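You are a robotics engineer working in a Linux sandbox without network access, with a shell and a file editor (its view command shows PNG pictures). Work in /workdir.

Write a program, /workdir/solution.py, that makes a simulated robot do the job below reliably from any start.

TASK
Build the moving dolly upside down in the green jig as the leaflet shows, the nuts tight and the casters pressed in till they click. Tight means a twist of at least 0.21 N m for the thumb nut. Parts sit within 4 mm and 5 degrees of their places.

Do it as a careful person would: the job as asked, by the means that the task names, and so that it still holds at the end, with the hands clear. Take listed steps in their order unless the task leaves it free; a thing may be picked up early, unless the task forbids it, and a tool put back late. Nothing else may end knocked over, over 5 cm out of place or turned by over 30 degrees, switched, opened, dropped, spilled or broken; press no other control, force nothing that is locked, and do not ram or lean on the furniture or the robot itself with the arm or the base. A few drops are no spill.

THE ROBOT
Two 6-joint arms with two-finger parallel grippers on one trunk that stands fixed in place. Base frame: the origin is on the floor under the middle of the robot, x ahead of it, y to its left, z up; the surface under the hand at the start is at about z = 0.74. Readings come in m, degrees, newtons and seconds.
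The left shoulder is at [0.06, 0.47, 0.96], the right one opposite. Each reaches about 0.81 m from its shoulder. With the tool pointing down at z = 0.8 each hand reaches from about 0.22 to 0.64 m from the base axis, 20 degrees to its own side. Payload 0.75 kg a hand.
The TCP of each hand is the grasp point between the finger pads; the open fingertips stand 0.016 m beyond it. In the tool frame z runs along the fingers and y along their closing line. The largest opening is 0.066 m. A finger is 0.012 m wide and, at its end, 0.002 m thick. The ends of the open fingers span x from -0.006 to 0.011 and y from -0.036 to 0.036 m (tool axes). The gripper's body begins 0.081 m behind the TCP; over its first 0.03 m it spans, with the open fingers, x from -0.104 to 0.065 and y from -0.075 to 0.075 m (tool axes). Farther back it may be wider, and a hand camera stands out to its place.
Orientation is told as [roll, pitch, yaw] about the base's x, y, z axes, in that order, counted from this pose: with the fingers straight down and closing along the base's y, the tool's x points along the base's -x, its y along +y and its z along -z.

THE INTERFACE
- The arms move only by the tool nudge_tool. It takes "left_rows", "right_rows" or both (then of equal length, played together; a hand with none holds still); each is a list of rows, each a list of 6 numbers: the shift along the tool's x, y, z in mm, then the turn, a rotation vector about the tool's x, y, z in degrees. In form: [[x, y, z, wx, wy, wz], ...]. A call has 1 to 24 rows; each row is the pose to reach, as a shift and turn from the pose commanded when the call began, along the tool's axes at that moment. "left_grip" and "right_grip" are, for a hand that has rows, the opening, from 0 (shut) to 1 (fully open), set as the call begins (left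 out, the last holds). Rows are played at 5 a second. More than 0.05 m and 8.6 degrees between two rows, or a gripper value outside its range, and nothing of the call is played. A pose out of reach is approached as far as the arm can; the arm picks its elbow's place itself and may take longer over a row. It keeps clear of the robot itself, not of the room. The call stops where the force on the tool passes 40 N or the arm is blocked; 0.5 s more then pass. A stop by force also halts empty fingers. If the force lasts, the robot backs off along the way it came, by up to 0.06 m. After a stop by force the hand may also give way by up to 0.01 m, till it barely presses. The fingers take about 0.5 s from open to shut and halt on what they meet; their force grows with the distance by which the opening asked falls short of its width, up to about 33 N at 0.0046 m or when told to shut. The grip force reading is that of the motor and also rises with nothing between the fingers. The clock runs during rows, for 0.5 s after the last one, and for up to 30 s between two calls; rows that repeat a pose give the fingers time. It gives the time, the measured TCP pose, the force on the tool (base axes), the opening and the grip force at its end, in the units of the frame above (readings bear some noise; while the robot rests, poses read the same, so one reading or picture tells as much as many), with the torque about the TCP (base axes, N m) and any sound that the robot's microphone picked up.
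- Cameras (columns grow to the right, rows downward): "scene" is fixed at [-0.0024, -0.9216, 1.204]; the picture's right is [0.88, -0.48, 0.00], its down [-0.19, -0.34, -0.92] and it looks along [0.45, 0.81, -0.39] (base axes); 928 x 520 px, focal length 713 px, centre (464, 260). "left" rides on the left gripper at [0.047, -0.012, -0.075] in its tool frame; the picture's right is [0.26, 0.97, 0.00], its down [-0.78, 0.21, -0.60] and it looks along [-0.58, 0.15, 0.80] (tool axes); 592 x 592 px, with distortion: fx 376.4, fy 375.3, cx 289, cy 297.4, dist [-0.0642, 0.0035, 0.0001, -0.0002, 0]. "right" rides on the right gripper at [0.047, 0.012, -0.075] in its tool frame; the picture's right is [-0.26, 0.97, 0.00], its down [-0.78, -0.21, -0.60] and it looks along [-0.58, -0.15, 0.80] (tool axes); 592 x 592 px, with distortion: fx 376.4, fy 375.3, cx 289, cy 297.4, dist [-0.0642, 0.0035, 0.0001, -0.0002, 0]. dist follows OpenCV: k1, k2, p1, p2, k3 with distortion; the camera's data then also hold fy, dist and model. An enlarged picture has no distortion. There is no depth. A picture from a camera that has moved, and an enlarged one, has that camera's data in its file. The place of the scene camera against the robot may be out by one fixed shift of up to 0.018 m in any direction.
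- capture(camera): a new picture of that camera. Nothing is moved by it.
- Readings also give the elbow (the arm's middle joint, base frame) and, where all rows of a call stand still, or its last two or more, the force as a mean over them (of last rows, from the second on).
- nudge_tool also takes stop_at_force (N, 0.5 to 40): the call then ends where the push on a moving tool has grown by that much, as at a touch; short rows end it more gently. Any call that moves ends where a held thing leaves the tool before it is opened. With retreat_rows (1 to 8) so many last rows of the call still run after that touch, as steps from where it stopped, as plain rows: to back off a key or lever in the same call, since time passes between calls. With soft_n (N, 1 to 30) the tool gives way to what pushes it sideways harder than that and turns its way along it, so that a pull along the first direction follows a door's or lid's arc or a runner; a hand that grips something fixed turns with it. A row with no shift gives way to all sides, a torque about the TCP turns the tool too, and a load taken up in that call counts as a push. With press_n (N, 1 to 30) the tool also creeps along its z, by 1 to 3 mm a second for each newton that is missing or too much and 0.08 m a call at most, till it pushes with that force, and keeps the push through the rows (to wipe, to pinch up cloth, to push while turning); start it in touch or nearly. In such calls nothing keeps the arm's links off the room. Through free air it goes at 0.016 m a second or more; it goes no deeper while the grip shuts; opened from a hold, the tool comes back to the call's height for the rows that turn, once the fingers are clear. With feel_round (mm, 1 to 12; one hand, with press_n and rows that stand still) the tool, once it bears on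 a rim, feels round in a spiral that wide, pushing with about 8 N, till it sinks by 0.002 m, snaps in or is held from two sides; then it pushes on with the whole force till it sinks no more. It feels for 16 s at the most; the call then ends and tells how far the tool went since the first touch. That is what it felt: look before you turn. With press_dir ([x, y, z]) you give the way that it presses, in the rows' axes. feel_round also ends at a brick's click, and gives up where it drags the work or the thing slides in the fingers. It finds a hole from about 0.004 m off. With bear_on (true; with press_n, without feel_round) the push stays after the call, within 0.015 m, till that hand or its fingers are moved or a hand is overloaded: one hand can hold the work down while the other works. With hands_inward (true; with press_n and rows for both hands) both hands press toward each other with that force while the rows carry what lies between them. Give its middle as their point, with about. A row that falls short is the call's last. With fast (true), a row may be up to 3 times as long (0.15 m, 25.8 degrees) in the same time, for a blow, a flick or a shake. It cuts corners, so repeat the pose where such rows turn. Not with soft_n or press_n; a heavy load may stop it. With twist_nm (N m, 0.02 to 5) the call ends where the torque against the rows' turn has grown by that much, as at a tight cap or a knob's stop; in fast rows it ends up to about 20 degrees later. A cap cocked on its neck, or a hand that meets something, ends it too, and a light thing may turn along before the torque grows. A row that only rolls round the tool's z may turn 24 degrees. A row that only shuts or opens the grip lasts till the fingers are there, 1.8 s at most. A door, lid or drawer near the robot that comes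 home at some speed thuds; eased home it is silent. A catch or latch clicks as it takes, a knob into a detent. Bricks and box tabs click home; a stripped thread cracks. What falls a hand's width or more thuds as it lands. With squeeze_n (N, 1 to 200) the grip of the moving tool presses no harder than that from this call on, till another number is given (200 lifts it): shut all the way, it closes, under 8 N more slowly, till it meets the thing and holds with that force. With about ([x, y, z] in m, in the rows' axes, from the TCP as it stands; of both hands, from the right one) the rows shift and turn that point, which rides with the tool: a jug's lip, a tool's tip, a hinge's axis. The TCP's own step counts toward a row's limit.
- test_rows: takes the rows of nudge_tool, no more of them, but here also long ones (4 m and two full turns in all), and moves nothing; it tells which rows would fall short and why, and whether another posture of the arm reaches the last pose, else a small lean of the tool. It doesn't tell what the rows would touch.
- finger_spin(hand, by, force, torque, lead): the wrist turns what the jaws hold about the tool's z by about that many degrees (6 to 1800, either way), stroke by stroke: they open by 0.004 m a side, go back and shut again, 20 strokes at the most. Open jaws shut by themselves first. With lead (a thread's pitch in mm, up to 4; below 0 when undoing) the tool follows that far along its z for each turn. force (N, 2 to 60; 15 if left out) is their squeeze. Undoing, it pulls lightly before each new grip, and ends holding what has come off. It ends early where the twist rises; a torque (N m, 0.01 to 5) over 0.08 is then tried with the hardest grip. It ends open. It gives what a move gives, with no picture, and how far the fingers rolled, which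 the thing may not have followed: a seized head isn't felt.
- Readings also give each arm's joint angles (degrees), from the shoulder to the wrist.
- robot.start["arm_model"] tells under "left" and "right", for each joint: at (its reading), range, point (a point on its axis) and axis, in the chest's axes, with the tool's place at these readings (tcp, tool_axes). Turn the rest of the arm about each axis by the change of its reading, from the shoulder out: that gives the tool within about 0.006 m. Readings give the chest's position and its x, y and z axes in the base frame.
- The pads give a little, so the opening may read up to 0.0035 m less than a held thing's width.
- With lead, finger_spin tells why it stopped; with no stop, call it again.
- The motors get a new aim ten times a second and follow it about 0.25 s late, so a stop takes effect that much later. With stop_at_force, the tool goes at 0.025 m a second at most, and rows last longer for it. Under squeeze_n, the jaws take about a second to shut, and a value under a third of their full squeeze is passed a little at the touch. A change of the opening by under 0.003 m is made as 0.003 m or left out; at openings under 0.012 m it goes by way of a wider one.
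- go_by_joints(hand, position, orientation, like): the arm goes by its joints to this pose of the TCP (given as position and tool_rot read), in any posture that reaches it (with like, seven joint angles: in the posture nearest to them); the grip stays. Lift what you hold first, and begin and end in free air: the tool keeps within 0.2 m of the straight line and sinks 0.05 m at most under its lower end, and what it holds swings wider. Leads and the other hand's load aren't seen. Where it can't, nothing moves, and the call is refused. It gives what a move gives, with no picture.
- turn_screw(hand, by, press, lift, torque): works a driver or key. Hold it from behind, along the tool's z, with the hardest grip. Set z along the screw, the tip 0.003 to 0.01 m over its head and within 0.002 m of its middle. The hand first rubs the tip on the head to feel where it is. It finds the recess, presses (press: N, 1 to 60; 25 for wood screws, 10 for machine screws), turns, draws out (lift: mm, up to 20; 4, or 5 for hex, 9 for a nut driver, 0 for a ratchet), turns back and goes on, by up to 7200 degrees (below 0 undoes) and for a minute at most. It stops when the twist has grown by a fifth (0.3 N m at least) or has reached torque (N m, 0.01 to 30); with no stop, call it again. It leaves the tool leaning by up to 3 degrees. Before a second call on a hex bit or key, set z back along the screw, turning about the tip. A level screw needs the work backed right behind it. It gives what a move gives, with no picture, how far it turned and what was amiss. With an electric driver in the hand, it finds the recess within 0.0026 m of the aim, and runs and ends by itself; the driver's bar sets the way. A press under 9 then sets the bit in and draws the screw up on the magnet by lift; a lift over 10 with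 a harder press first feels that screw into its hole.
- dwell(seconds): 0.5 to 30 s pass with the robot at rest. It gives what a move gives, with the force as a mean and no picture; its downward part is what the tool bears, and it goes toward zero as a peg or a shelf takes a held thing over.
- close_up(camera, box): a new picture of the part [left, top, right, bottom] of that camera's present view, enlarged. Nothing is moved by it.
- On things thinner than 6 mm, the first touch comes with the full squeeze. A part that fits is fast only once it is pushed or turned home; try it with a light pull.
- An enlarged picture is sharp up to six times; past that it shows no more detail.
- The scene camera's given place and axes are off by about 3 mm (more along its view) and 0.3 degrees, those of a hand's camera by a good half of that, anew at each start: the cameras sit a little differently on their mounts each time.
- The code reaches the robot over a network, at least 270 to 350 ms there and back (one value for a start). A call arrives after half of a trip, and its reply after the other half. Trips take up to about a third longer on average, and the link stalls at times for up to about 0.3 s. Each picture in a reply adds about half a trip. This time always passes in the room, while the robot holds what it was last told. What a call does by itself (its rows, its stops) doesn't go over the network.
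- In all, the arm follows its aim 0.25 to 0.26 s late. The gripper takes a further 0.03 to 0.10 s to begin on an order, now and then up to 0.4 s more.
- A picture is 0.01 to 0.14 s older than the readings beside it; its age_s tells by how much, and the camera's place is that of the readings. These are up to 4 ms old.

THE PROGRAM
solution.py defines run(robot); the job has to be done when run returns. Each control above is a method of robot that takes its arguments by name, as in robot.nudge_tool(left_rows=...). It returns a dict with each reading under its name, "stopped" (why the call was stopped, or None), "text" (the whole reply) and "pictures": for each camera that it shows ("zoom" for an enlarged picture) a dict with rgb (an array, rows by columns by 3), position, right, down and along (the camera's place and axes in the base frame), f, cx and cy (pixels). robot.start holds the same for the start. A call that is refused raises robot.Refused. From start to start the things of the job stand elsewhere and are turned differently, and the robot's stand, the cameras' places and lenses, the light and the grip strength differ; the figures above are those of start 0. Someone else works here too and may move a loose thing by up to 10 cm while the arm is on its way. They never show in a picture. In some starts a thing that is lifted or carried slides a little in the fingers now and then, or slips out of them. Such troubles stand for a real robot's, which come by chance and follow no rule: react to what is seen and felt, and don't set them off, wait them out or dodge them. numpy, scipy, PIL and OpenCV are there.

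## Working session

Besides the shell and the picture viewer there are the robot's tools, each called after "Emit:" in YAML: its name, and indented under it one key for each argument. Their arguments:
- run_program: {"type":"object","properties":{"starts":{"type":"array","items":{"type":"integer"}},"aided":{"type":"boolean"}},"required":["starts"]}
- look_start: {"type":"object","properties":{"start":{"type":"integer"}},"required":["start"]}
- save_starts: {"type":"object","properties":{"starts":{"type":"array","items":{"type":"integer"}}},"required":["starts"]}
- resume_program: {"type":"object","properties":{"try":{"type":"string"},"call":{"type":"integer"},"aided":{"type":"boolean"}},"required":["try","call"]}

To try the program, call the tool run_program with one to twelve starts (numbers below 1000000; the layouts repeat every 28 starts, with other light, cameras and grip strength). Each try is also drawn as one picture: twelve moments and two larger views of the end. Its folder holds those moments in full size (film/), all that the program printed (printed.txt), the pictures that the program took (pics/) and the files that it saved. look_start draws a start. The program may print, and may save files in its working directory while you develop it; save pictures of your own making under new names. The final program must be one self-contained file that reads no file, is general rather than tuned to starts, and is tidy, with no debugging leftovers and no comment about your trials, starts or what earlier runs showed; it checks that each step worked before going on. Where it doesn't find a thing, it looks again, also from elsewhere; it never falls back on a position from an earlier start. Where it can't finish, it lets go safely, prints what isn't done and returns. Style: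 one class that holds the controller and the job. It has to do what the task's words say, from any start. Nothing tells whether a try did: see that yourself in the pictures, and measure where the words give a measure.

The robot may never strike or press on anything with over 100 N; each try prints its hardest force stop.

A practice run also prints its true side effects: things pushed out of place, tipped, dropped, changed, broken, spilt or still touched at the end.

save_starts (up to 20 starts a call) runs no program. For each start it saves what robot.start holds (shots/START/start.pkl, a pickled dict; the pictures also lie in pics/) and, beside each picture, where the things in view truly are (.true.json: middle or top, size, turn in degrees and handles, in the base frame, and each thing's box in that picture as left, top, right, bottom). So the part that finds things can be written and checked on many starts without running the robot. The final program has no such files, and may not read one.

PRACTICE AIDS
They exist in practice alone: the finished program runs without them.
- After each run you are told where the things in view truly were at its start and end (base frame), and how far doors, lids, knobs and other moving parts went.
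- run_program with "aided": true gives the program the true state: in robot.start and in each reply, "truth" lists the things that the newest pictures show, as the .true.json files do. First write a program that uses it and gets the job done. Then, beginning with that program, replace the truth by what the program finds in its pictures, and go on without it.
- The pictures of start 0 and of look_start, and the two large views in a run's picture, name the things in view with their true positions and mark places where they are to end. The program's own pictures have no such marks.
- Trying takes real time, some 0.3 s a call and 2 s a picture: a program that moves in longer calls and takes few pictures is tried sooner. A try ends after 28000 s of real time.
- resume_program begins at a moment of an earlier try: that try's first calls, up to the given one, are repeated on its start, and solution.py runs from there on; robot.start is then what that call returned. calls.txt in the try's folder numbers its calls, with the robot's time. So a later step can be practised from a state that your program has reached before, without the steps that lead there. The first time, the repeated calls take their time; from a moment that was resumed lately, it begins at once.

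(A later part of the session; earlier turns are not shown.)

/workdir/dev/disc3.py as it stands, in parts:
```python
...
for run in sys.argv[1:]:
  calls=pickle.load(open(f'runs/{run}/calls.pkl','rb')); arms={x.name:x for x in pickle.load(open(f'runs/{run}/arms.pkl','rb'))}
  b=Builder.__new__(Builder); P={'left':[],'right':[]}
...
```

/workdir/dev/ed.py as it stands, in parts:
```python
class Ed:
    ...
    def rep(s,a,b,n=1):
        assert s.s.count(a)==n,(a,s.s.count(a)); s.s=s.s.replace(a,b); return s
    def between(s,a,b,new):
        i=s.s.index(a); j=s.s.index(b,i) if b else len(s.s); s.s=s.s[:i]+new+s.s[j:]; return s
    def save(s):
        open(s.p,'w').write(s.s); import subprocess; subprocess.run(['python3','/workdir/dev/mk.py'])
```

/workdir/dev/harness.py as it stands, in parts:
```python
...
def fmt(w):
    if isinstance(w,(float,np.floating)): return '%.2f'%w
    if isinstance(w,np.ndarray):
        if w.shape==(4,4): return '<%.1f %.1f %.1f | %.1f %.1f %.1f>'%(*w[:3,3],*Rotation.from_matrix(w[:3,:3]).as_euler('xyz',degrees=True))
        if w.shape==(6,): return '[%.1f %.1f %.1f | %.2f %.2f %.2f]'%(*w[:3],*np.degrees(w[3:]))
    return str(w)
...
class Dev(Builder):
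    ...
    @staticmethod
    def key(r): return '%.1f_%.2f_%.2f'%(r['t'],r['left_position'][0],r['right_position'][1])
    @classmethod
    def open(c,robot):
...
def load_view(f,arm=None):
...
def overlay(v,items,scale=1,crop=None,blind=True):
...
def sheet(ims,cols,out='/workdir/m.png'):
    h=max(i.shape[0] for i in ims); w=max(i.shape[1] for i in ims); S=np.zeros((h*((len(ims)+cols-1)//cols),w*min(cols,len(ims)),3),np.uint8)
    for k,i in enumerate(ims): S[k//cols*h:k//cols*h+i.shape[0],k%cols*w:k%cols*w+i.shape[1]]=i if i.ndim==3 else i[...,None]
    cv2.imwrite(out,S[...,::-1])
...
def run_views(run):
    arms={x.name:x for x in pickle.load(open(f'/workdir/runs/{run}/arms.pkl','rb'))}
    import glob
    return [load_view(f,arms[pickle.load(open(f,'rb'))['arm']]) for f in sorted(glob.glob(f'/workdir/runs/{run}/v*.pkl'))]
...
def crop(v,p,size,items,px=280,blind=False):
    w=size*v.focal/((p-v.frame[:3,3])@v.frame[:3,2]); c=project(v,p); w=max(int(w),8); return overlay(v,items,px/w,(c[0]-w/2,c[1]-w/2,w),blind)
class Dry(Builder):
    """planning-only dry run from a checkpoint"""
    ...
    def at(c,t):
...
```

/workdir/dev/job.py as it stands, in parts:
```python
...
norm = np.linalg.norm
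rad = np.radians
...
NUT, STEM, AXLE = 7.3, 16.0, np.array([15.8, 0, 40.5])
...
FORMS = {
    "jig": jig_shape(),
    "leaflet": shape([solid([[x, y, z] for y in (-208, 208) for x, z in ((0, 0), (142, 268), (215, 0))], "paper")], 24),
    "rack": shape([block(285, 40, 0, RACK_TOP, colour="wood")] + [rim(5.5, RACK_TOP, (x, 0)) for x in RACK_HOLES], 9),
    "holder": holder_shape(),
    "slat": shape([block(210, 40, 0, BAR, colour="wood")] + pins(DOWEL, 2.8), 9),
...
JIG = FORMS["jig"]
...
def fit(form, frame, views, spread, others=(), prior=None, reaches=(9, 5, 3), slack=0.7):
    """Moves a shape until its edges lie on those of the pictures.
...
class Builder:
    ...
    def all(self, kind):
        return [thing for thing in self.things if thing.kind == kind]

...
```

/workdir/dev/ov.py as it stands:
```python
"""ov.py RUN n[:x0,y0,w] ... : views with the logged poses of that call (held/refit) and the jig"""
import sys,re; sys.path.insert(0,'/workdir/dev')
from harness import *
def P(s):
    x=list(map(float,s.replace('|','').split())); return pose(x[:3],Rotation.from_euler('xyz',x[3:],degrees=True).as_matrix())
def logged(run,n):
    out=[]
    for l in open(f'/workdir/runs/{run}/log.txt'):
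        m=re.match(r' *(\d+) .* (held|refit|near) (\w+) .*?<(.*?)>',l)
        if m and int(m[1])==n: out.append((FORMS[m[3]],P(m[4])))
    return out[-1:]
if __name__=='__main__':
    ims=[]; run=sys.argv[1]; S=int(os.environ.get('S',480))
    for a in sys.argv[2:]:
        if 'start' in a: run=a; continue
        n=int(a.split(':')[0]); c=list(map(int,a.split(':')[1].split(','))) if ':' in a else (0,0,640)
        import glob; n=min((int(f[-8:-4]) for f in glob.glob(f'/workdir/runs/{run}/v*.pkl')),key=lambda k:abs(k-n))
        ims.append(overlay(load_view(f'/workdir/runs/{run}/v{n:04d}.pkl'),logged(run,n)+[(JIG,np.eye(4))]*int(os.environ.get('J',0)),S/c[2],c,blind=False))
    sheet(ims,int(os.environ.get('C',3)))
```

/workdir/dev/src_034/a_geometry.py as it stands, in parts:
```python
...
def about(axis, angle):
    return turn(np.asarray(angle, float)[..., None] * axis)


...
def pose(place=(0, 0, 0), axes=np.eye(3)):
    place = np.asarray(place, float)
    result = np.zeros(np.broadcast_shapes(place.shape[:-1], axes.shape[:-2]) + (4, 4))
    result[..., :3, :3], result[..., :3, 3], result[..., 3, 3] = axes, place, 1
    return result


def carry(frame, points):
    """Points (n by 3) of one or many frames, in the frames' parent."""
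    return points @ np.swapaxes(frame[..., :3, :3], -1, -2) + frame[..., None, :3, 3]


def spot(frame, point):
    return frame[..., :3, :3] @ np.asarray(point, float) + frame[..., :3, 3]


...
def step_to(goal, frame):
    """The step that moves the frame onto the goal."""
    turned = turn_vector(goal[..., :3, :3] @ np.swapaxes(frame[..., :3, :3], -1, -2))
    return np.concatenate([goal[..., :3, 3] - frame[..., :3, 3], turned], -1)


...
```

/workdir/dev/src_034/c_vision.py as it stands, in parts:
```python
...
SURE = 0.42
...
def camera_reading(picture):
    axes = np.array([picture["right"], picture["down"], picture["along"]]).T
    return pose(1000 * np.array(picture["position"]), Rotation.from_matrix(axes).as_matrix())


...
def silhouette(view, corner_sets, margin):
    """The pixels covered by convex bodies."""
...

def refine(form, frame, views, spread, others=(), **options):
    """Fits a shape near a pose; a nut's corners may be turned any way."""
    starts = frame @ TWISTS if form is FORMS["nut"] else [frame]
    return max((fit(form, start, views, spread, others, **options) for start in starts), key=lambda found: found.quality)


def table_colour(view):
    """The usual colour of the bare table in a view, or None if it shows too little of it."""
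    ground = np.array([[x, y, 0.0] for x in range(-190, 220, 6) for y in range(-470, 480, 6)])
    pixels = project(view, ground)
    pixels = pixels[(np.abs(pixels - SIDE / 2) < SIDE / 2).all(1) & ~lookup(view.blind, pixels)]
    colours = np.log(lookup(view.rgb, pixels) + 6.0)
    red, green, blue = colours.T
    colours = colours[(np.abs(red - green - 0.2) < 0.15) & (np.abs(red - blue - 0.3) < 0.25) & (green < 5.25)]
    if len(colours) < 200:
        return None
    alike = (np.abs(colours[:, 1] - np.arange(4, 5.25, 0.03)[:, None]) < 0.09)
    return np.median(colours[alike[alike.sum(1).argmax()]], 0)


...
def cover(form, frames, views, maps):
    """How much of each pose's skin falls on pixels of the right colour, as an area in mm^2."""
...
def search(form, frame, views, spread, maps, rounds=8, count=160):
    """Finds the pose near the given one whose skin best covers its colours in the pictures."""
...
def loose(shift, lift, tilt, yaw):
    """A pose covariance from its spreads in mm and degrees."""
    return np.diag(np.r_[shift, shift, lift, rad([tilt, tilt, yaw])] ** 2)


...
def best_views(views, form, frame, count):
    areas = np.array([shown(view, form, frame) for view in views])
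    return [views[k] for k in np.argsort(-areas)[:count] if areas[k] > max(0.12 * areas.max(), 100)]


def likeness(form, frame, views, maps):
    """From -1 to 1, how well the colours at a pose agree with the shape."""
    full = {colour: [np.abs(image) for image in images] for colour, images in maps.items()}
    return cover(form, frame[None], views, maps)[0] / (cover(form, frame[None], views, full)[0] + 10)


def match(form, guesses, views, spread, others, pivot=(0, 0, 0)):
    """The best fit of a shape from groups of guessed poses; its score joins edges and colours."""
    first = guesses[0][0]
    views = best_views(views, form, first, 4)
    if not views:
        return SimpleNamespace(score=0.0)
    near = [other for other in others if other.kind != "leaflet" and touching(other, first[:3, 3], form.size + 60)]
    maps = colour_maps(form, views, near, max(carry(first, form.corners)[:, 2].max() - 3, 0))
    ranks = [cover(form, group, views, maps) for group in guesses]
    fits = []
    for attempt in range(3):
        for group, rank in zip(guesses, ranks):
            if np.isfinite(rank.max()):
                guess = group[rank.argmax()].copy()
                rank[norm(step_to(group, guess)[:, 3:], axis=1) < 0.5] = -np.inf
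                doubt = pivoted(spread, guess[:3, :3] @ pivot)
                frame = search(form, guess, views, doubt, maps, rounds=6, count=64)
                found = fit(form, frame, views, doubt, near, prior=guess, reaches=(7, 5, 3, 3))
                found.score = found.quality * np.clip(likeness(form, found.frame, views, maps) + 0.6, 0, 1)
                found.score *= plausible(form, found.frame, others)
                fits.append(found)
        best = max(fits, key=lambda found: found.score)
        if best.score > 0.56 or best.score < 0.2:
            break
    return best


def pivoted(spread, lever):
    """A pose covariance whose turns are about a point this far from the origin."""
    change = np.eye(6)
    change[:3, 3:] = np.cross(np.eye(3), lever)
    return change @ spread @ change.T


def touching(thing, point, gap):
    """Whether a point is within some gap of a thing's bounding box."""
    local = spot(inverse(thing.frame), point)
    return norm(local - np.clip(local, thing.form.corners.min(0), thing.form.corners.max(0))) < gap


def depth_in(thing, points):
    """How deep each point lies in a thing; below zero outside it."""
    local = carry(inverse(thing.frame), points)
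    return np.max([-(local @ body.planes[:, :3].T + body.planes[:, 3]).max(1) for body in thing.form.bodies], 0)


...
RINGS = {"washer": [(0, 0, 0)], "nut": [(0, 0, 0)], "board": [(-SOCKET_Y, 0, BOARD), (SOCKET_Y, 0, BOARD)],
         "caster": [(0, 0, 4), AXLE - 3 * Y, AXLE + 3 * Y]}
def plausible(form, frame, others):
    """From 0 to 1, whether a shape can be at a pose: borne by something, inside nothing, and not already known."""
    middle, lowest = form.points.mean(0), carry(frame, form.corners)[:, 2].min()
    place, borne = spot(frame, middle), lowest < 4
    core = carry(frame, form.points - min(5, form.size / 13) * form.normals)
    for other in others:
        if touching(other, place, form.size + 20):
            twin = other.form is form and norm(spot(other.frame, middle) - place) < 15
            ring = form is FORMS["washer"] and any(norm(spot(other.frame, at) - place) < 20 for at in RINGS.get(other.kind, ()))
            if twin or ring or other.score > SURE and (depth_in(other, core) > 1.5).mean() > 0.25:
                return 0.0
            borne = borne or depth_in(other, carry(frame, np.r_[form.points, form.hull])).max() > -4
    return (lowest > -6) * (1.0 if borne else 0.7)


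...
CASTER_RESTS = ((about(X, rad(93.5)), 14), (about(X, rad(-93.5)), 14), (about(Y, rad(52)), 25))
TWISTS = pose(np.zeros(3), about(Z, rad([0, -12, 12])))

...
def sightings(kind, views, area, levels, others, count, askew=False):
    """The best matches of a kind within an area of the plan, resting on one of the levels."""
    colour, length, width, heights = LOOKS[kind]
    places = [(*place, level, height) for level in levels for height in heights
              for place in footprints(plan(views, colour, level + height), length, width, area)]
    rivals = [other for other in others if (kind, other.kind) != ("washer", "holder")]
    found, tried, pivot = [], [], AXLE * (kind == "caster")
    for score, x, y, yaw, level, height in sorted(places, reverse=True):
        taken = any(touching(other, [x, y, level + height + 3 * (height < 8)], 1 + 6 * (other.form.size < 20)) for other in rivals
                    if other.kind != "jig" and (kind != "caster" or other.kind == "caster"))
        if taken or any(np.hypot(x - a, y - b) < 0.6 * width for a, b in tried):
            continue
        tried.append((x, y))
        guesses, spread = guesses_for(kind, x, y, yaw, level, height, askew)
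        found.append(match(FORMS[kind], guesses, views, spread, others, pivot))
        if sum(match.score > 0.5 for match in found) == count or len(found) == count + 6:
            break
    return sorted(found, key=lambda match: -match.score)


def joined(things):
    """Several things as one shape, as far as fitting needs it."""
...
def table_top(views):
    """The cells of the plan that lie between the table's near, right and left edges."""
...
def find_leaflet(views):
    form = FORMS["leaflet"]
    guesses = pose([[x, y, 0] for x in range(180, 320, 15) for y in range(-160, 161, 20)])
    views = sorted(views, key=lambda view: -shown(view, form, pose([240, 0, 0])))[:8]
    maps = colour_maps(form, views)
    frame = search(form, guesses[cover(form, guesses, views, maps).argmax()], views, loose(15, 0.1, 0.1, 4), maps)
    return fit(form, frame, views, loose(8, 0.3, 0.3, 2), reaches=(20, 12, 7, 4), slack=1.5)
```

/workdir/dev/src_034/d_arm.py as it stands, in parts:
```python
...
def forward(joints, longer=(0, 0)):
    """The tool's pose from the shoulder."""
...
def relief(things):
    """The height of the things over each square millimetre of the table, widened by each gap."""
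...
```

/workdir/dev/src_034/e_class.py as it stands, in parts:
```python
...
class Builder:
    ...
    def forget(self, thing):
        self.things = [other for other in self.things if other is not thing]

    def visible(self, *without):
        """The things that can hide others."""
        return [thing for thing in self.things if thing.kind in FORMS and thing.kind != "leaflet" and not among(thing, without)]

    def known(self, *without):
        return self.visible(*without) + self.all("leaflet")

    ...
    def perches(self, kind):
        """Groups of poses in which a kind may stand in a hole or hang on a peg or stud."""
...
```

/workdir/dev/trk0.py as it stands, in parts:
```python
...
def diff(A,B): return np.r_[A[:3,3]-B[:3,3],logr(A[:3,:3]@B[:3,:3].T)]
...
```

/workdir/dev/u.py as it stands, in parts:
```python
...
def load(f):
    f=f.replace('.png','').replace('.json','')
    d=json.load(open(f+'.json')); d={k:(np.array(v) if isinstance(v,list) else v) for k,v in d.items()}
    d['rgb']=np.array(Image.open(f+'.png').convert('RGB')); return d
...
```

View /workdir/m.png

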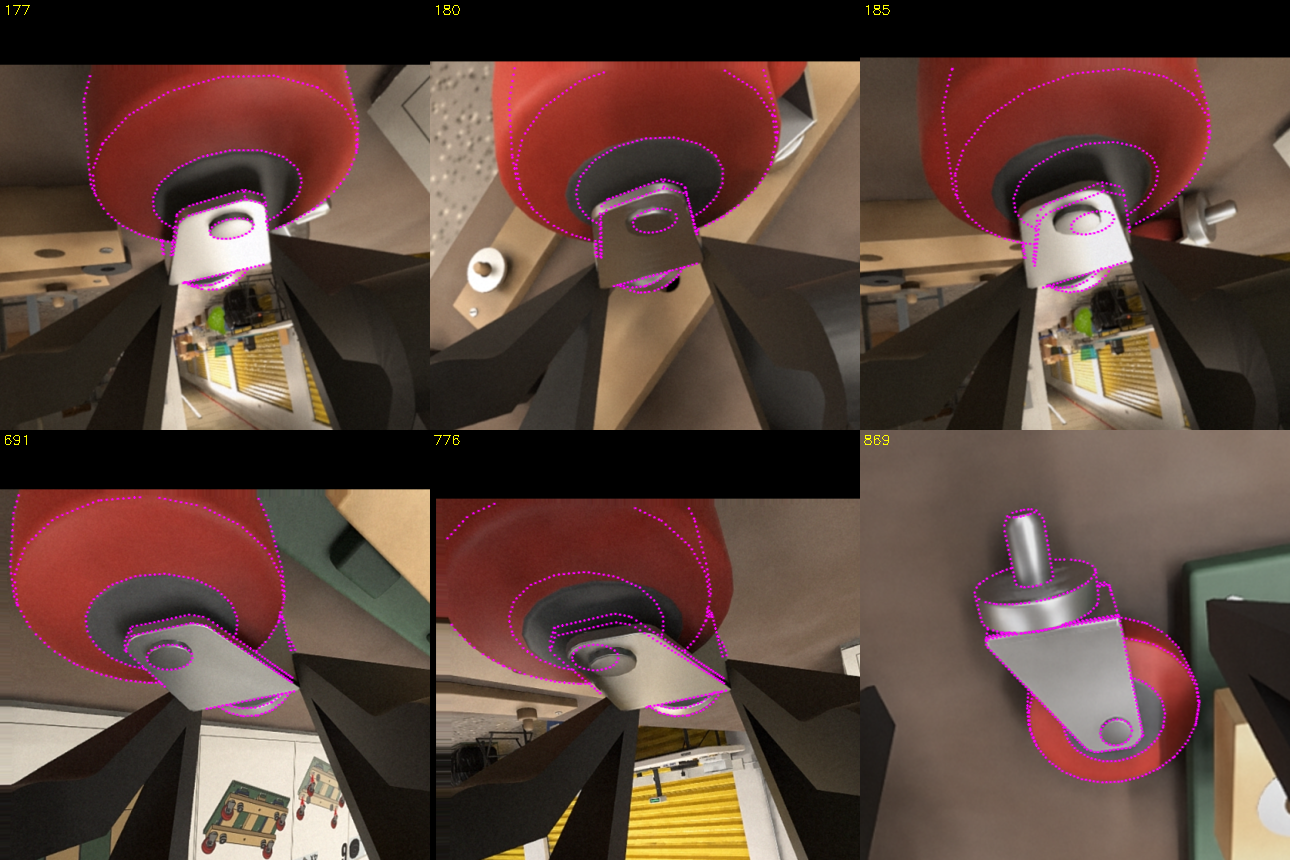

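```bash
cd /workdir; for r in 24 20 16 25; do echo == $r; W=110 dev/lg 034_start$r 'locate|near|caster <|MARK survey' | awk '$1<=116' | head -14; done; J=1 S=600 C=2 python3 dev/ov.py 034_start16 368 372
```

```text
== 24
64 135s caster <-111.4 -361.8 15.5 | 93.1 -0.3 -112.8> 0.67
64 135s caster <130.9 -361.2 16.3 | 93.8 -2.7 -96.0> 0.65
90 208s locate caster 0.28 <229.1 56.0 19.1 | 30.2 55.4 -62.4>
90 208s locate caster 0.28 <229.1 56.0 19.1 | 30.2 55.4 -62.4>
116 259s locate caster 0.36 <51.6 -276.2 46.7 | -9.5 84.1 -106.6>
116 259s locate caster 0.37 <53.2 -274.9 55.8 | 7.9 81.3 -90.8>
116 259s MARK survey call 116
== 20
64 140s caster <-163.9 -169.3 15.9 | 83.8 9.6 130.2> 0.70
64 140s caster <-143.7 -431.7 15.6 | 93.2 -0.4 166.4> 0.69
64 140s caster <31.4 -360.5 14.6 | 85.4 8.2 36.3> 0.66
90 205s locate caster 0.41 <116.7 -319.8 19.5 | -0.0 0.3 -89.9>
90 205s locate caster 0.41 <116.7 -319.8 19.5 | -0.0 0.3 -89.9>
116 284s locate caster 0.41 <116.7 -319.8 19.5 | -0.0 0.3 -89.9>
116 284s locate caster 0.41 <116.7 -319.8 19.5 | -0.0 0.3 -89.9>
116 284s MARK survey call 116
== 16
64 134s caster <182.8 -202.2 16.7 | 92.8 -0.1 -51.2> 0.71
64 134s caster <181.8 -302.7 16.6 | 92.7 -0.3 -25.3> 0.70
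64 134s caster <-58.8 -282.4 12.7 | 5.9 53.2 25.7> 0.66
64 134s caster <482.8 -265.9 28.4 | 110.3 -6.0 -152.6> 0.30
72 168s near caster 0.06 <483.0 -266.0 27.5 | 107.2 -4.1 -151.0>
72 168s locate caster 0.06 <483.0 -266.0 27.5 | 107.2 -4.1 -151.0>
72 168s locate caster 0.06 <483.0 -266.0 27.5 | 107.2 -4.1 -151.0>
79 188s near caster 0.06 <482.2 -265.8 28.0 | 107.6 -1.6 -151.1>
79 188s locate caster 0.16 <251.0 -171.9 23.7 | -115.3 -33.8 -110.4>
79 188s locate caster 0.16 <251.0 -171.9 23.7 | -115.3 -33.8 -110.4>
104 253s locate caster 0.21 <200.7 -384.3 11.3 | 8.4 54.6 127.0>
104 253s locate caster 0.60 <66.5 -356.1 17.6 | 0.2 12.2 73.6>
104 253s MARK survey call 104
== 25
64 135s caster <-130.5 -199.4 16.1 | 92.8 0.3 89.4> 0.69
64 135s caster <-171.8 -312.6 17.0 | 93.3 0.2 126.6> 0.68
64 135s caster <-65.9 -371.2 16.0 | 92.5 0.1 67.4> 0.67
64 135s caster <-182.5 -474.5 22.7 | -100.6 -23.1 -53.8> 0.31
71 178s near caster 0.20 <-184.3 -473.9 19.8 | -101.7 -15.5 -59.6>
71 178s near washer 0.72 <-84.3 -414.1 16.8 | 0.3 -1.2 -9.6>
71 178s locate caster 0.68 <-174.9 -442.6 15.9 | 94.0 -1.9 31.1>
71 178s MARK survey call 71
109 248s near slat 0.76 <4.7 -248.2 -0.4 | -0.1 -0.0 180.0>
```

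View /workdir/m.png

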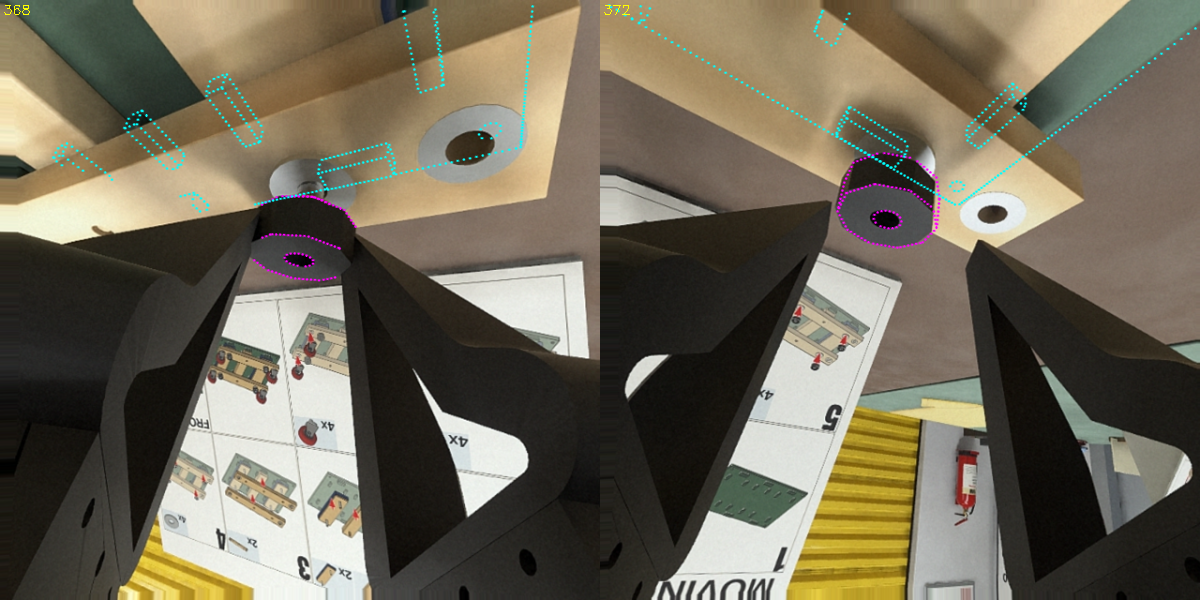

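```bash
cd /workdir; python3 - <<'E'
import sys; sys.path.insert(0,'dev')
from harness import *
import glob
for run in ('034_start16','034_start22'):
    C=pickle.load(open(f'runs/{run}/calls.pkl','rb')); D=[]
    for a,b in zip(C,C[1:]):
        if b[1]=='capture' and 'left_position' in b[3] and 'left_position' in a[3]:
            h=b[2]['camera']; d=1000*norm(np.subtract(a[3][h+'_position'],b[3][h+'_position'])); D.append((d,b[0],b[3]['t']-a[3]['t']))
    D=np.array(D); print(run,len(D),np.percentile(D[:,0],[50,90,97,100]) if len(D) else C[5][3].keys()); 
    if len(D): print(D[np.argsort(-D[:,0])[:6]], D[D[:,1]==372])
C=pickle.load(open(f'runs/034_start16/calls.pkl','rb'))
for c in C[369:373]: print(c[0],c[1],{k:(len(v) if isinstance(v,list) else v) for k,v in c[2].items()},c[3].get('t'),c[3].get('left_position'),c[3].get('left_tool_rot'),c[3].get('text','')[:100])
E
ls runs/034_start16/pics | head -5; cat runs/034_start16/pics/$(ls runs/034_start16/pics | grep json | sed -n 40p) | head -c 700
```

```text
034_start16 0 dict_keys(['stopped', 'text', 't', 'left_position', 'left_tool_rot', 'left_ft_force', 'left_ft_torque', 'left_width', 'left_gripper_force', 'left_joint angles', 'left_elbow', 'right_position', 'right_tool_rot', 'right_ft_force', 'right_ft_torque', 'right_width', 'right_gripper_force', 'right_joint angles', 'right_elbow', "right joints allow a turn about the tool's z of", 'chest position', 'chest axes'])
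034_start22 0 dict_keys(['stopped', 'text', 't', 'left_position', 'left_tool_rot', 'left_ft_force', 'left_ft_torque', 'left_width', 'left_gripper_force', 'left_joint angles', 'left_elbow', 'right_position', 'right_tool_rot', 'right_ft_force', 'right_ft_torque', 'right_width', 'right_gripper_force', 'right_joint angles', 'right_elbow', "right joints allow a turn about the tool's z of", 'chest position', 'chest axes'])
370 nudge_tool {'left_rows': 6} 795.8 [0.5181, 0.0242, 0.8598] [-3.1, -33.1, -36.4] t: 795.8
left_position: [0.5181, 0.0242, 0.8598]
left_tool_rot: [-3.1, -33.1, -36.4]
left_ft_force: 
371 nudge_tool {'left_grip': 0.6363636363636364, 'left_rows': 11} 799.1 [0.5141, 0.0203, 0.8387] [-2.3, -27.9, 20.8] t: 799.1
left_position: [0.5141, 0.0203, 0.8387]
left_tool_rot: [-2.3, -27.9, 20.8]
left_ft_force: [
372 capture {'camera': 'left'} None None None taken
373 nudge_tool {'left_grip': 0.7848484848484848, 'left_rows': 2} 801.4 [0.5143, 0.0206, 0.8443] [-2.5, -28.0, 21.4] t: 801.4
left_position: [0.5143, 0.0206, 0.8443]
left_tool_rot: [-2.5, -28.0, 21.4]
left_ft_force: [
000_left.json
000_left.png
000_right.json
000_right.png
000_scene.json
{"position": [0.3444, -0.1852, 1.0253], "right": [0.9976, 0.0036, -0.0688], "down": [0.0263, -0.9427, 0.3327], "along": [-0.0637, -0.3337, -0.9405], "f": 376.4, "cx": 289.0, "cy": 297.4, "fy": 375.3, "dist": [-0.0642, 0.0035, 0.0001, -0.0002, 0], "model": "radial", "age_s": 0.094}
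```

```bash
cd /workdir; cat > dev/t1.py <<'E'
import sys; sys.path.insert(0,'dev')
from harness import *
import glob
ims=[]
for run,ck,p in (('034_start20',284.1,(117,-320,20)),('034_start24',259.6,(117,-320,20)),):
    b=Dry.at(ck); V=run_views(run)[:28]
    rack=b.all('rack')[0]
    if run[-2:]=='24': rack.frame=pose([4.5,-320.3,0]); b.forget(b.all('slat')[0])
    for g in b.perches('caster'):
        f=match(FORMS['caster'],[g],V,loose(1.5,2,6,10),b.known())
        if f.score>.15:
            vs=best_views(V,FORMS['caster'],f.frame,4)
            print(run,fmt(f.frame),fmt(f.score),fmt(f.quality),plausible(FORMS['caster'],f.frame,b.known()))
            if f.score>.25: ims+=[crop(v,spot(f.frame,[8,0,25]),130,[(FORMS['caster'],f.frame)],320) for v in vs]
sheet(ims,4)
E
python3 dev/t1.py
```

```text
034_start20 <117.0 -320.4 20.4 | 0.1 0.0 -90.3> 0.56 0.61 1.0
034_start24 <45.3 -320.1 17.9 | 1.1 -7.5 80.0> 0.30 0.42 1.0
```

View /workdir/m.png

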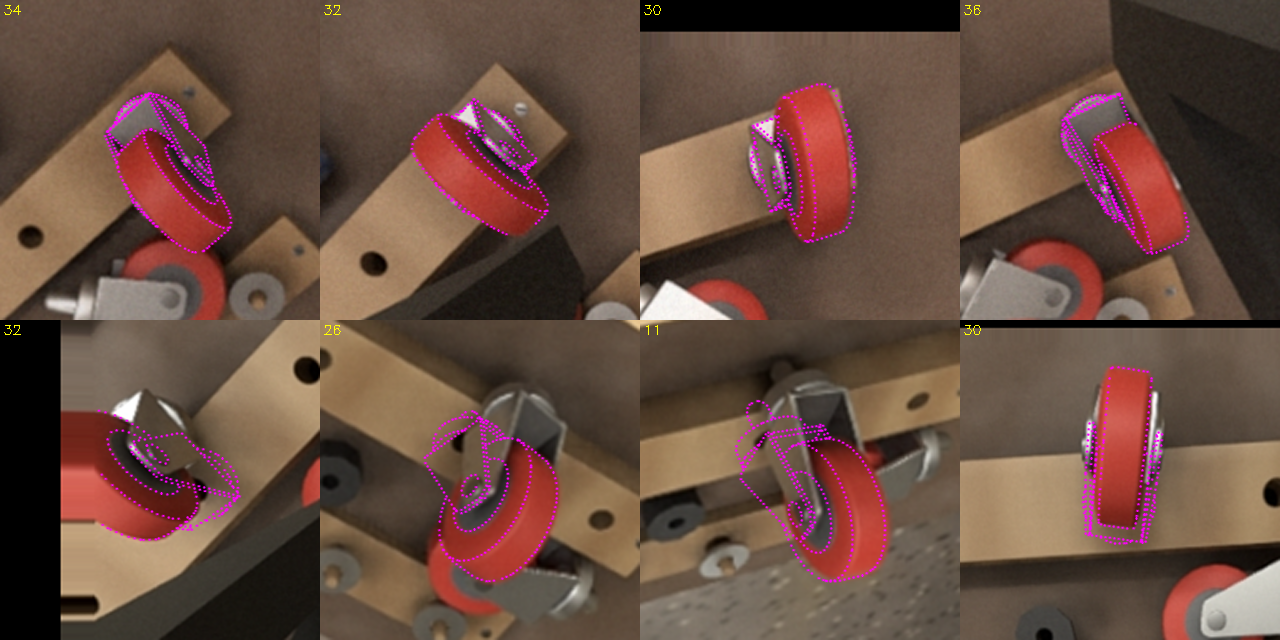

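```bash
cd /workdir; cat > dev/t2.py <<'E'
import sys; sys.path.insert(0,'dev')
from harness import *
import glob,json
for run in ('034_start16','034_start22','034_start18'):
    arms={x.name:x for x in pickle.load(open(f'/workdir/runs/{run}/arms.pkl','rb'))}
    J=sorted(glob.glob(f'runs/{run}/pics/*.json')); J=[j for j in J if not os.path.basename(j).startswith('000')]
    P=sorted(glob.glob(f'runs/{run}/v*.pkl')); print(run,len(J),len(P),J[:2],J[-1])
    D={'left':[],'right':[]}
    for j,p in zip(J,P):
        d=pickle.load(open(p,'rb')); a=arms[d['arm']]
        exp=pose(a.base)@forward(d['joints'])@a.mount
        D[a.name].append(np.r_[int(p[-8:-4]),step_to(camera_reading(json.load(open(j))),exp)*[1,1,1,57.3,57.3,57.3]])
    for h,d in D.items():
        d=np.array(d); jump=norm(np.diff(d[:,1:4],axis=0),axis=1); print(h,len(d),'mean',d[:,1:].mean(0),'sd',d[:,1:].std(0),'pct',np.percentile(norm(d[:,1:4],axis=1),[50,90,97,100]))
        print(d[np.argsort(-norm(d[:,1:4]-np.median(d[:,1:4],0),axis=1))[:4]])
E
python3 dev/t2.py
```

```text
034_start16 235 235 ['runs/034_start16/pics/006_right.json', 'runs/034_start16/pics/009_right.json'] runs/034_start16/pics/847_right.json
left 73 mean [ 0.19 -0.99 -0.1   0.02 -0.04  0.01] sd [0.66 0.69 0.3  0.07 0.05 0.04] pct [1.33 2.06 2.21 2.41]
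[[256.    -0.14  -2.37   0.45  -0.02  -0.08  -0.01]
 [779.    -0.41  -1.98   0.88  -0.07  -0.05  -0.02]
 [ 54.    -0.71  -2.05   0.33  -0.01  -0.13   0.03]
 [241.     1.57  -1.39   0.23   0.04  -0.03  -0.01]]
right 162 mean [ 1.37 -0.35  0.37  0.05 -0.01  0.05] sd [0.78 0.67 0.38 0.07 0.07 0.06] pct [1.8  2.48 2.6  2.77]
[[277.    -0.02  -1.    -0.4    0.01   0.     0.04]
 [628.     0.04  -0.44  -0.65  -0.1    0.04  -0.01]
 [754.     0.22  -1.57   0.55  -0.05  -0.07   0.07]
 [559.    -0.06   0.26   0.08  -0.03   0.2    0.1 ]]
034_start22 265 265 ['runs/034_start22/pics/006_right.json', 'runs/034_start22/pics/009_right.json'] runs/034_start22/pics/981_right.json
left 74 mean [ 0.08 -0.75  0.01 -0.06 -0.04  0.03] sd [0.66 0.69 0.22 0.06 0.07 0.05] pct [1.23 1.84 2.   2.27]
[[641.    -0.92  -1.98   0.62  -0.04   0.03  -0.04]
 [165.     1.06  -1.65   0.51  -0.14  -0.19  -0.02]
 [647.    -0.97  -1.55   0.33  -0.05   0.06  -0.08]
 [224.    -0.67  -1.83   0.15  -0.06   0.03  -0.03]]
right 191 mean [ 0.97 -0.39  0.04 -0.01 -0.08  0.  ] sd [0.92 0.75 0.44 0.07 0.08 0.05] pct [1.58 2.36 2.47 2.74]
[[372.    -0.63  -0.9   -1.09  -0.14   0.06   0.03]
 [691.    -0.82  -0.7    0.81  -0.05  -0.07   0.02]
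 [282.     1.24  -2.08   0.3   -0.14  -0.13   0.03]
 [  7.    -0.04  -1.76  -0.16  -0.11  -0.01  -0.02]]
034_start18 240 240 ['runs/034_start18/pics/006_right.json', 'runs/034_start18/pics/009_right.json'] runs/034_start18/pics/891_right.json
left 70 mean [ 0.43  0.52  0.08  0.04 -0.   -0.03] sd [0.76 0.88 0.31 0.04 0.04 0.03] pct [1.25 2.09 2.17 2.42]
[[222.    -0.94   1.49   0.01   0.05   0.04   0.  ]
 [638.     0.24   2.1    0.19   0.06   0.02  -0.03]
 [230.     0.19   2.     0.59   0.02  -0.05   0.  ]
 [632.     0.07   1.99  -0.08   0.09   0.02  -0.03]]
right 170 mean [-0.89  1.   -0.26  0.07  0.   -0.02] sd [0.97 0.89 0.39 0.06 0.06 0.04] pct [1.92 2.59 2.73 3.06]
[[278.    -0.99   2.03   2.05   0.17  -0.08  -0.06]
 [352.     0.96   0.61  -0.44   0.02  -0.01  -0.08]
 [356.     0.76   0.32   0.17   0.04   0.03  -0.04]
 [800.     0.84   1.61   0.1   -0.04  -0.04   0.01]]
```

```bash
cd /workdir; cat > dev/t3.py <<'E'
import sys; sys.path.insert(0,'dev')
from harness import *
b=Dry.at(751.7); print([ (t.kind,fmt(t.frame)) for t in b.things if t.home is not None][:12])
v=load_view('runs/034_start16/v0372.pkl'); point=np.array([78.7,100.3,66.5])
built=[t for t in b.visible() if t.home is not None and touching(t,point,130)]
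nut=SimpleNamespace(form=FORMS['nut'],frame=pose([78.7,100.3,68.6]))
for sp,re in ((loose(0.8,.4,.15,.2),(7,4,3)),(loose(0.8,.4,.15,.2),(14,7,4,3)),(loose(2,2,.3,.3),(14,7,4,3)),(loose(3,3,.6,.6),(24,14,7,4,3))):
    f=fit(joined(built),np.eye(4),[v],pivoted(sp,point),[nut],reaches=re,slack=0); print(fmt(f.quality),f.count,fmt(step_to(f.frame@pose(point),pose(point))))
    g=refine(FORMS['nut'],nut.frame,[v],sp*4+loose(0,0,0,8),built,reaches=re,slack=0); print('  nut',fmt(g.quality),fmt(g.frame))
sheet([overlay(v,[(t.form,t.frame) for t in built[1:]]+[(nut.form,nut.frame)],1.2)],1)
E
python3 dev/t3.py; grep -h ' offset ' runs/034_*/log.txt | awk '{q=$5; n++; if (q<0.35) a++; else if (q<0.45) b++} END {print n,a,b}'; grep -H ' offset ' runs/034_*/log.txt | awk '$6<0.4' | cut -c14-110 | sed 's/.log.txt//' | head -40
```

```text
[('jig', '<0.0 0.0 0.0 | 0.0 0.0 0.0>'), ('board', '<79.0 0.7 33.1 | 0.0 -0.0 -89.8>'), ('board', '<-77.2 -1.2 33.0 | -0.0 -0.1 -89.7>'), ('rack', '<4.8 -319.7 0.2 | -0.2 -0.0 -0.0>'), ('rail', '<2.2 -100.2 12.0 | -0.0 -0.0 -0.1>'), ('rail', '<0.7 100.2 12.0 | 0.0 -0.0 179.8>'), ('slat', '<0.8 0.5 11.9 | -0.0 -0.0 0.5>'), ('washer', '<78.6 99.8 52.0 | 0.0 0.0 0.3>'), ('washer', '<78.7 -100.0 52.0 | 0.0 0.0 30.1>'), ('washer', '<-76.6 -100.7 52.0 | 0.0 0.0 134.0>'), ('washer', '<-76.9 100.1 52.0 | 0.0 0.0 -149.5>')]
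0.18 330 [0.0 -1.2 -0.0 | -0.05 -0.05 0.15]
  nut 0.20 <79.2 99.6 69.7 | 0.0 -0.0 3.2>
0.54 328 [2.4 -1.9 1.2 | 0.00 -0.20 0.14]
  nut 0.78 <81.0 97.6 70.4 | -0.0 -0.1 0.7>
0.58 331 [2.0 -2.6 1.9 | 0.22 -0.22 0.15]
  nut 0.79 <80.9 97.6 70.5 | -0.1 -0.2 0.7>
0.59 325 [2.0 -2.5 1.8 | 0.41 -0.37 0.29]
  nut 0.79 <80.9 97.6 70.5 | -0.1 -0.3 0.2>
789 46 47
t16: 372  799.1 c94 offset 0.18 329 [0.2 -1.2 -0.0 | -0.04 -0.03 0.15]
t16: 391  864.1 c104 offset 0.35 367 [1.4 -1.3 0.7 | 0.12 -0.03 -0.17]
t16: 394  876.5 c104 offset 0.22 370 [-0.0 -1.5 0.5 | 0.07 -0.01 0.15]
t16: 400  901.2 c105 offset 0.37 358 [1.5 -1.5 0.6 | 0.02 -0.04 -0.07]
t16: 403  912.9 c105 offset 0.33 367 [0.5 -0.6 1.2 | 0.02 -0.04 0.02]
t16: 418  975.7 c106 offset 0.35 359 [0.9 -0.5 1.0 | 0.16 0.03 -0.13]
t16: 489 1172.6 c111 offset 0.33 375 [-0.9 -0.9 0.6 | -0.11 -0.00 -0.17]
t16: 495 1193.7 c112 offset 0.27 377 [-0.7 -0.5 0.7 | -0.18 -0.00 -0.44]
t16: 499 1205.2 c112 offset 0.30 386 [-0.8 -0.3 0.5 | -0.06 0.02 -0.21]
t17: 658 1596.6 c140 offset 0.35 431 [-1.7 -0.2 0.9 | -0.02 0.04 -0.18]
t17: 663 1611.4 c141 offset 0.24 383 [-0.2 -0.6 0.7 | -0.04 -0.05 -0.21]
t17: 666 1622.8 c141 offset 0.25 381 [0.1 0.3 0.8 | -0.00 0.01 -0.41]
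t17: 669 1633.8 c141 offset 0.26 383 [0.4 0.0 0.6 | -0.05 -0.05 -0.37]
t17: 672 1644.7 c142 offset 0.24 376 [-0.5 0.1 0.8 | -0.05 0.06 -0.57]
t17: 675 1655.8 c142 offset 0.26 382 [0.2 -0.6 0.8 | -0.08 -0.07 -0.34]
t17: 678 1666.8 c142 offset 0.21 383 [0.1 -0.6 1.7 | -0.10 -0.11 -0.38]
t17: 682 1678.8 c142 offset 0.20 389 [0.2 -0.6 0.6 | -0.03 -0.03 -0.04]
t17: 687 1686.5 c142 offset 0.38 448 [-1.6 -1.2 1.4 | 0.02 0.13 0.03]
t17: 767 1916.4 c149 offset 0.34 338 [1.2 -0.7 -0.4 | 0.17 0.03 0.24]
t18: 459 1194.0 c84 offset 0.21 366 [-1.0 -0.7 1.0 | -0.15 -0.05 -0.43]
t18: 465 1217.6 c85 offset 0.26 362 [-0.7 -0.5 0.9 | -0.12 -0.01 -0.42]
t18: 468 1228.8 c85 offset 0.28 374 [-0.2 -1.1 0.8 | -0.07 -0.01 -0.23]
t18: 471 1240.9 c85 offset 0.30 374 [-0.7 -1.6 0.7 | -0.07 -0.07 0.05]
t18: 475 1248.8 c85 offset 0.27 373 [-0.5 -1.4 0.9 | -0.07 -0.09 -0.13]
t18: 484 1262.7 c86 offset 0.39 419 [-1.5 -0.2 0.8 | 0.01 0.15 -0.01]
t18: 504 1310.0 c88 offset 0.39 860 [0.7 -1.1 1.6 | 0.20 -0.53 0.16]
t18: 509 1326.0 c89 offset 0.33 831 [-0.8 -1.2 1.1 | 0.15 -0.50 -0.15]
t18: 512 1337.8 c89 offset 0.34 839 [-0.7 -0.7 1.0 | 0.26 -0.41 0.21]
t18: 521 1372.3 c90 offset 0.39 831 [-1.0 -0.8 1.2 | 0.10 -0.26 -0.18]
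t18: 524 1384.1 c90 offset 0.38 848 [1.0 -0.5 0.7 | 0.14 -0.25 -0.06]
t18: 528 1396.6 c90 offset 0.37 834 [-0.5 -0.6 1.1 | -0.07 -0.14 -0.53]
t20: 394  965.1 c105 offset 0.23 276 [1.9 1.2 0.3 | -0.03 0.01 -0.10]
t20: 586 1502.0 c131 offset 0.19 338 [-1.3 0.3 -0.4 | -0.08 -0.02 0.14]
t20: 625 1613.8 c135 offset 0.31 347 [-0.8 -1.2 0.7 | -0.05 0.03 -0.23]
t20: 779 2037.4 c154 offset 0.23 625 [-1.5 0.9 0.9 | -0.29 -0.25 0.21]
t20: 799 2089.9 c156 offset 0.32 462 [0.8 -0.7 0.4 | 0.31 -0.11 -0.17]
t21: 231  503.3 c58 offset 0.10 319 [-1.0 0.9 0.1 | 0.08 0.05 -0.02]
t21: 331  715.7 c72 offset 0.23 364 [-0.7 -0.2 0.5 | 0.15 -0.00 0.05]
t21: 337  737.8 c73 offset 0.22 360 [-0.6 -0.9 0.6 | 0.18 0.02 0.03]
t21: 412  954.1 c80 offset 0.31 384 [-0.9 1.2 1.1 | -0.01 -0.08 -0.18]
```

View /workdir/m.png

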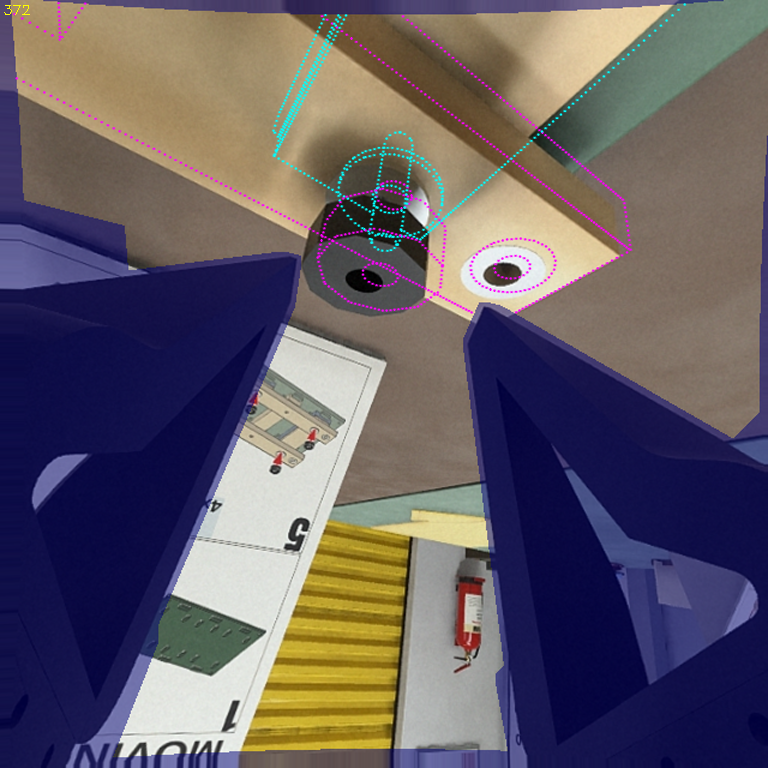

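```bash
cd /workdir/dev; cat ed.py; cat > /tmp/e1.py <<'E'
from ed import Ed
e=Ed('c_vision.py')
e.between('def refine(','def table_colour','''def refine(form, frame, views, spread, others=(), reaches=(9, 5, 3), slack=0):
    """Fits a shape near a pose, reaching farther if it fits badly; a nut's corners may be turned any way."""
    starts, best = frame @ TWISTS if form is FORMS["nut"] else [frame], SimpleNamespace(quality=-1.0)
    for wider, farther in ((1, ()), (4, (2 * reaches[0],))):
        if best.quality < 0.55:
            fits = [fit(form, start, views, wider * spread, others, None, farther + reaches, slack) for start in starts]
            found = max(fits, key=lambda found: found.quality)
            best = found if found.quality > best.quality + 0.04 else best
    return best


''')
e.between('    ranks = [cover(form, group, views, maps) for group in guesses]','def pivoted','''    groups, fits = [(group, cover(form, group, views, maps)) for group in guesses], []
    for attempt in range(3):
        for group, rank in groups:
            if np.isfinite(rank.max()):
                guess = group[rank.argmax()].copy()
                rank[norm(step_to(group, guess)[:, 3:], axis=1) < 0.5] = -np.inf
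                doubt = pivoted(spread, guess[:3, :3] @ pivot)
                frame = search(form, guess, views, doubt, maps, rounds=6, count=64)
                found = fit(form, frame, views, doubt, near, prior=guess, reaches=(7, 5, 3, 3))
                found.score = found.quality * np.clip(likeness(form, found.frame, views, maps) + 0.6, 0, 1)
                found.score *= plausible(form, found.frame, others)
                fits.append(found)
        best = max(fits, key=lambda found: found.score)
        if best.score > 0.56 or best.score < 0.2:
            break
        if form is FORMS["caster"]:
            groups += [(group, cover(form, group, views, maps)) for group in best.frame @ FORKS[attempt::2]]
    return best


''')
e.rep('''    place, borne = spot(frame, middle), lowest < 4
''','''    place, borne, share = spot(frame, middle), lowest < 4, 1.0
''')
e.rep('''            ring = form is FORMS["washer"] and any(norm(spot(other.frame, at) - place) < 20 for at in RINGS.get(other.kind, ()))
            if twin or ring or other.score > SURE and (depth_in(other, core) > 1.5).mean() > 0.25:
                return 0.0
''','''            if twin or other.score > SURE and (depth_in(other, core) > 1.5).mean() > 0.25:
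                return 0.0
            for at in RINGS.get(other.kind, ()) if form is FORMS["washer"] else ():
                share *= np.interp(norm(spot(other.frame, at) - place), [4, 8, 20, 22], [0, 0.7, 0.7, 1])
''')
e.rep('(1.0 if borne else 0.7)','share * (1.0 if borne else 0.6)')
e.rep('''TWISTS = pose(''','''# The poses of a caster that leave its wheel where it is.
FORKS = np.array([pose(AXLE, about(Y, rad(np.arange(0, 360, 15) + 7.5 * k)) @ about(Z, np.pi * side)) @ pose(-AXLE)
                  for side in (0, 1) for k in (0, 1)])
TWISTS = pose(''')
e.rep("if sum(match.score > 0.5 for match in found) == count","if sum(match.score > (0.62 if length else 0.5) for match in found) == count")
e.save()
E
PYTHONPATH=. python3 /tmp/e1.py; cd ..; cat > dev/t4.py <<'E'
import sys; sys.path.insert(0,'dev')
from harness import *
import resource
for run in sys.argv[1:]:
    V=run_views(run)[:28] if os.path.exists(f'runs/{run}/arms.pkl') else None
    things=[SimpleNamespace(kind='jig',form=JIG,frame=np.eye(4),score=1)]
    f=find_leaflet(V); things.append(SimpleNamespace(kind='leaflet',form=FORMS['leaflet'],frame=f.frame,score=1))
    for v in V: v.backdrop=silhouette(v,[carry(f.frame,FORMS["leaflet"].corners)],0)
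    area=table_top(V); area=cv2.dilate(np.uint8(area),np.ones((7,7),np.uint8))>0; area&=relief(things[1:])[::3,::3,0]<=0
    t0=time.process_time(); print(run)
    for kind,count in (('board',2),('rack',1),('rail',2),('slat',1),('holder',1)):
        print('  ',kind,*['%.2f@%d,%d'%(f.score,*f.frame[:2,3]) for f in sightings(kind,V,area,(0,),things,count+3)[:count+3] if f.score>0.2])
    print('  cpu',time.process_time()-t0,'rss',resource.getrusage(0).ru_maxrss//1024)
E
python3 dev/t4.py 034_start24 034_start20 032_start3 032_start7
```

```text
class Ed:
    def __init__(s,f): s.p='/workdir/dev/src/'+f; s.s=open(s.p).read()
    def rep(s,a,b,n=1):
        assert s.s.count(a)==n,(a,s.s.count(a)); s.s=s.s.replace(a,b); return s
    def between(s,a,b,new):
        i=s.s.index(a); j=s.s.index(b,i) if b else len(s.s); s.s=s.s[:i]+new+s.s[j:]; return s
    def save(s):
        open(s.p,'w').write(s.s); import subprocess; subprocess.run(['python3','/workdir/dev/mk.py'])
034_start24
   board 0.78@1,213 0.72@113,296 0.39@-87,-207 0.38@76,481 0.28@172,57
   rack 0.54@169,-21 0.43@4,-319 0.39@-158,-320 0.38@-10,218
   rail 0.70@-31,-206 0.60@36,441 0.48@-54,212 0.46@57,298 0.42@71,211
   slat 0.67@168,2 0.50@-69,-320 0.37@41,-320 0.36@-53,218
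   holder 0.52@4,-415 0.27@23,-321 0.27@-42,-200
  cpu 9.517664447000001 rss 1271
034_start20
   board 0.79@-14,209 0.77@24,294 0.30@-84,-242 0.25@109,383 0.23@6,-314
   rack 0.56@3,-319 0.51@168,-40 0.37@-26,213 0.32@28,299
   rail 0.67@53,393 0.64@-43,-244 0.48@30,209 0.46@-55,290 0.45@71,295
   slat 0.66@168,-3 0.64@-33,-319 0.41@-44,-250 0.41@56,398
   holder 0.45@3,-414 0.23@-17,-321
  cpu 7.457377068999996 rss 1271
032_start3
   board 0.74@18,212 0.73@14,303 0.33@-13,-314 0.28@221,504 0.26@0,-228
   rack 0.74@4,-320 0.54@177,-21 0.35@1,219 0.29@213,499
   rail 0.69@-40,-228 0.53@79,399 0.48@73,204 0.44@56,302 0.43@-60,220
   slat 0.67@176,0 0.61@41,-320 0.53@-97,-319 0.41@-42,-233
   holder 0.55@3,-415 0.30@20,-322 0.20@-129,-321
  cpu 11.755088006000001 rss 1357
032_start7
   board 0.76@-12,221 0.63@105,330 0.27@-20,-221
   rack 0.74@4,-321 0.46@152,18 0.39@4,227 0.28@88,330
   rail 0.64@-69,-226 0.56@54,418 0.46@32,222 0.46@-89,215 0.40@150,330
   slat 0.69@150,44 0.55@42,-321 0.46@-68,-321 0.36@-67,223
   holder 0.44@5,-417 0.26@21,-322
  cpu 9.585655938999992 rss 1357
```

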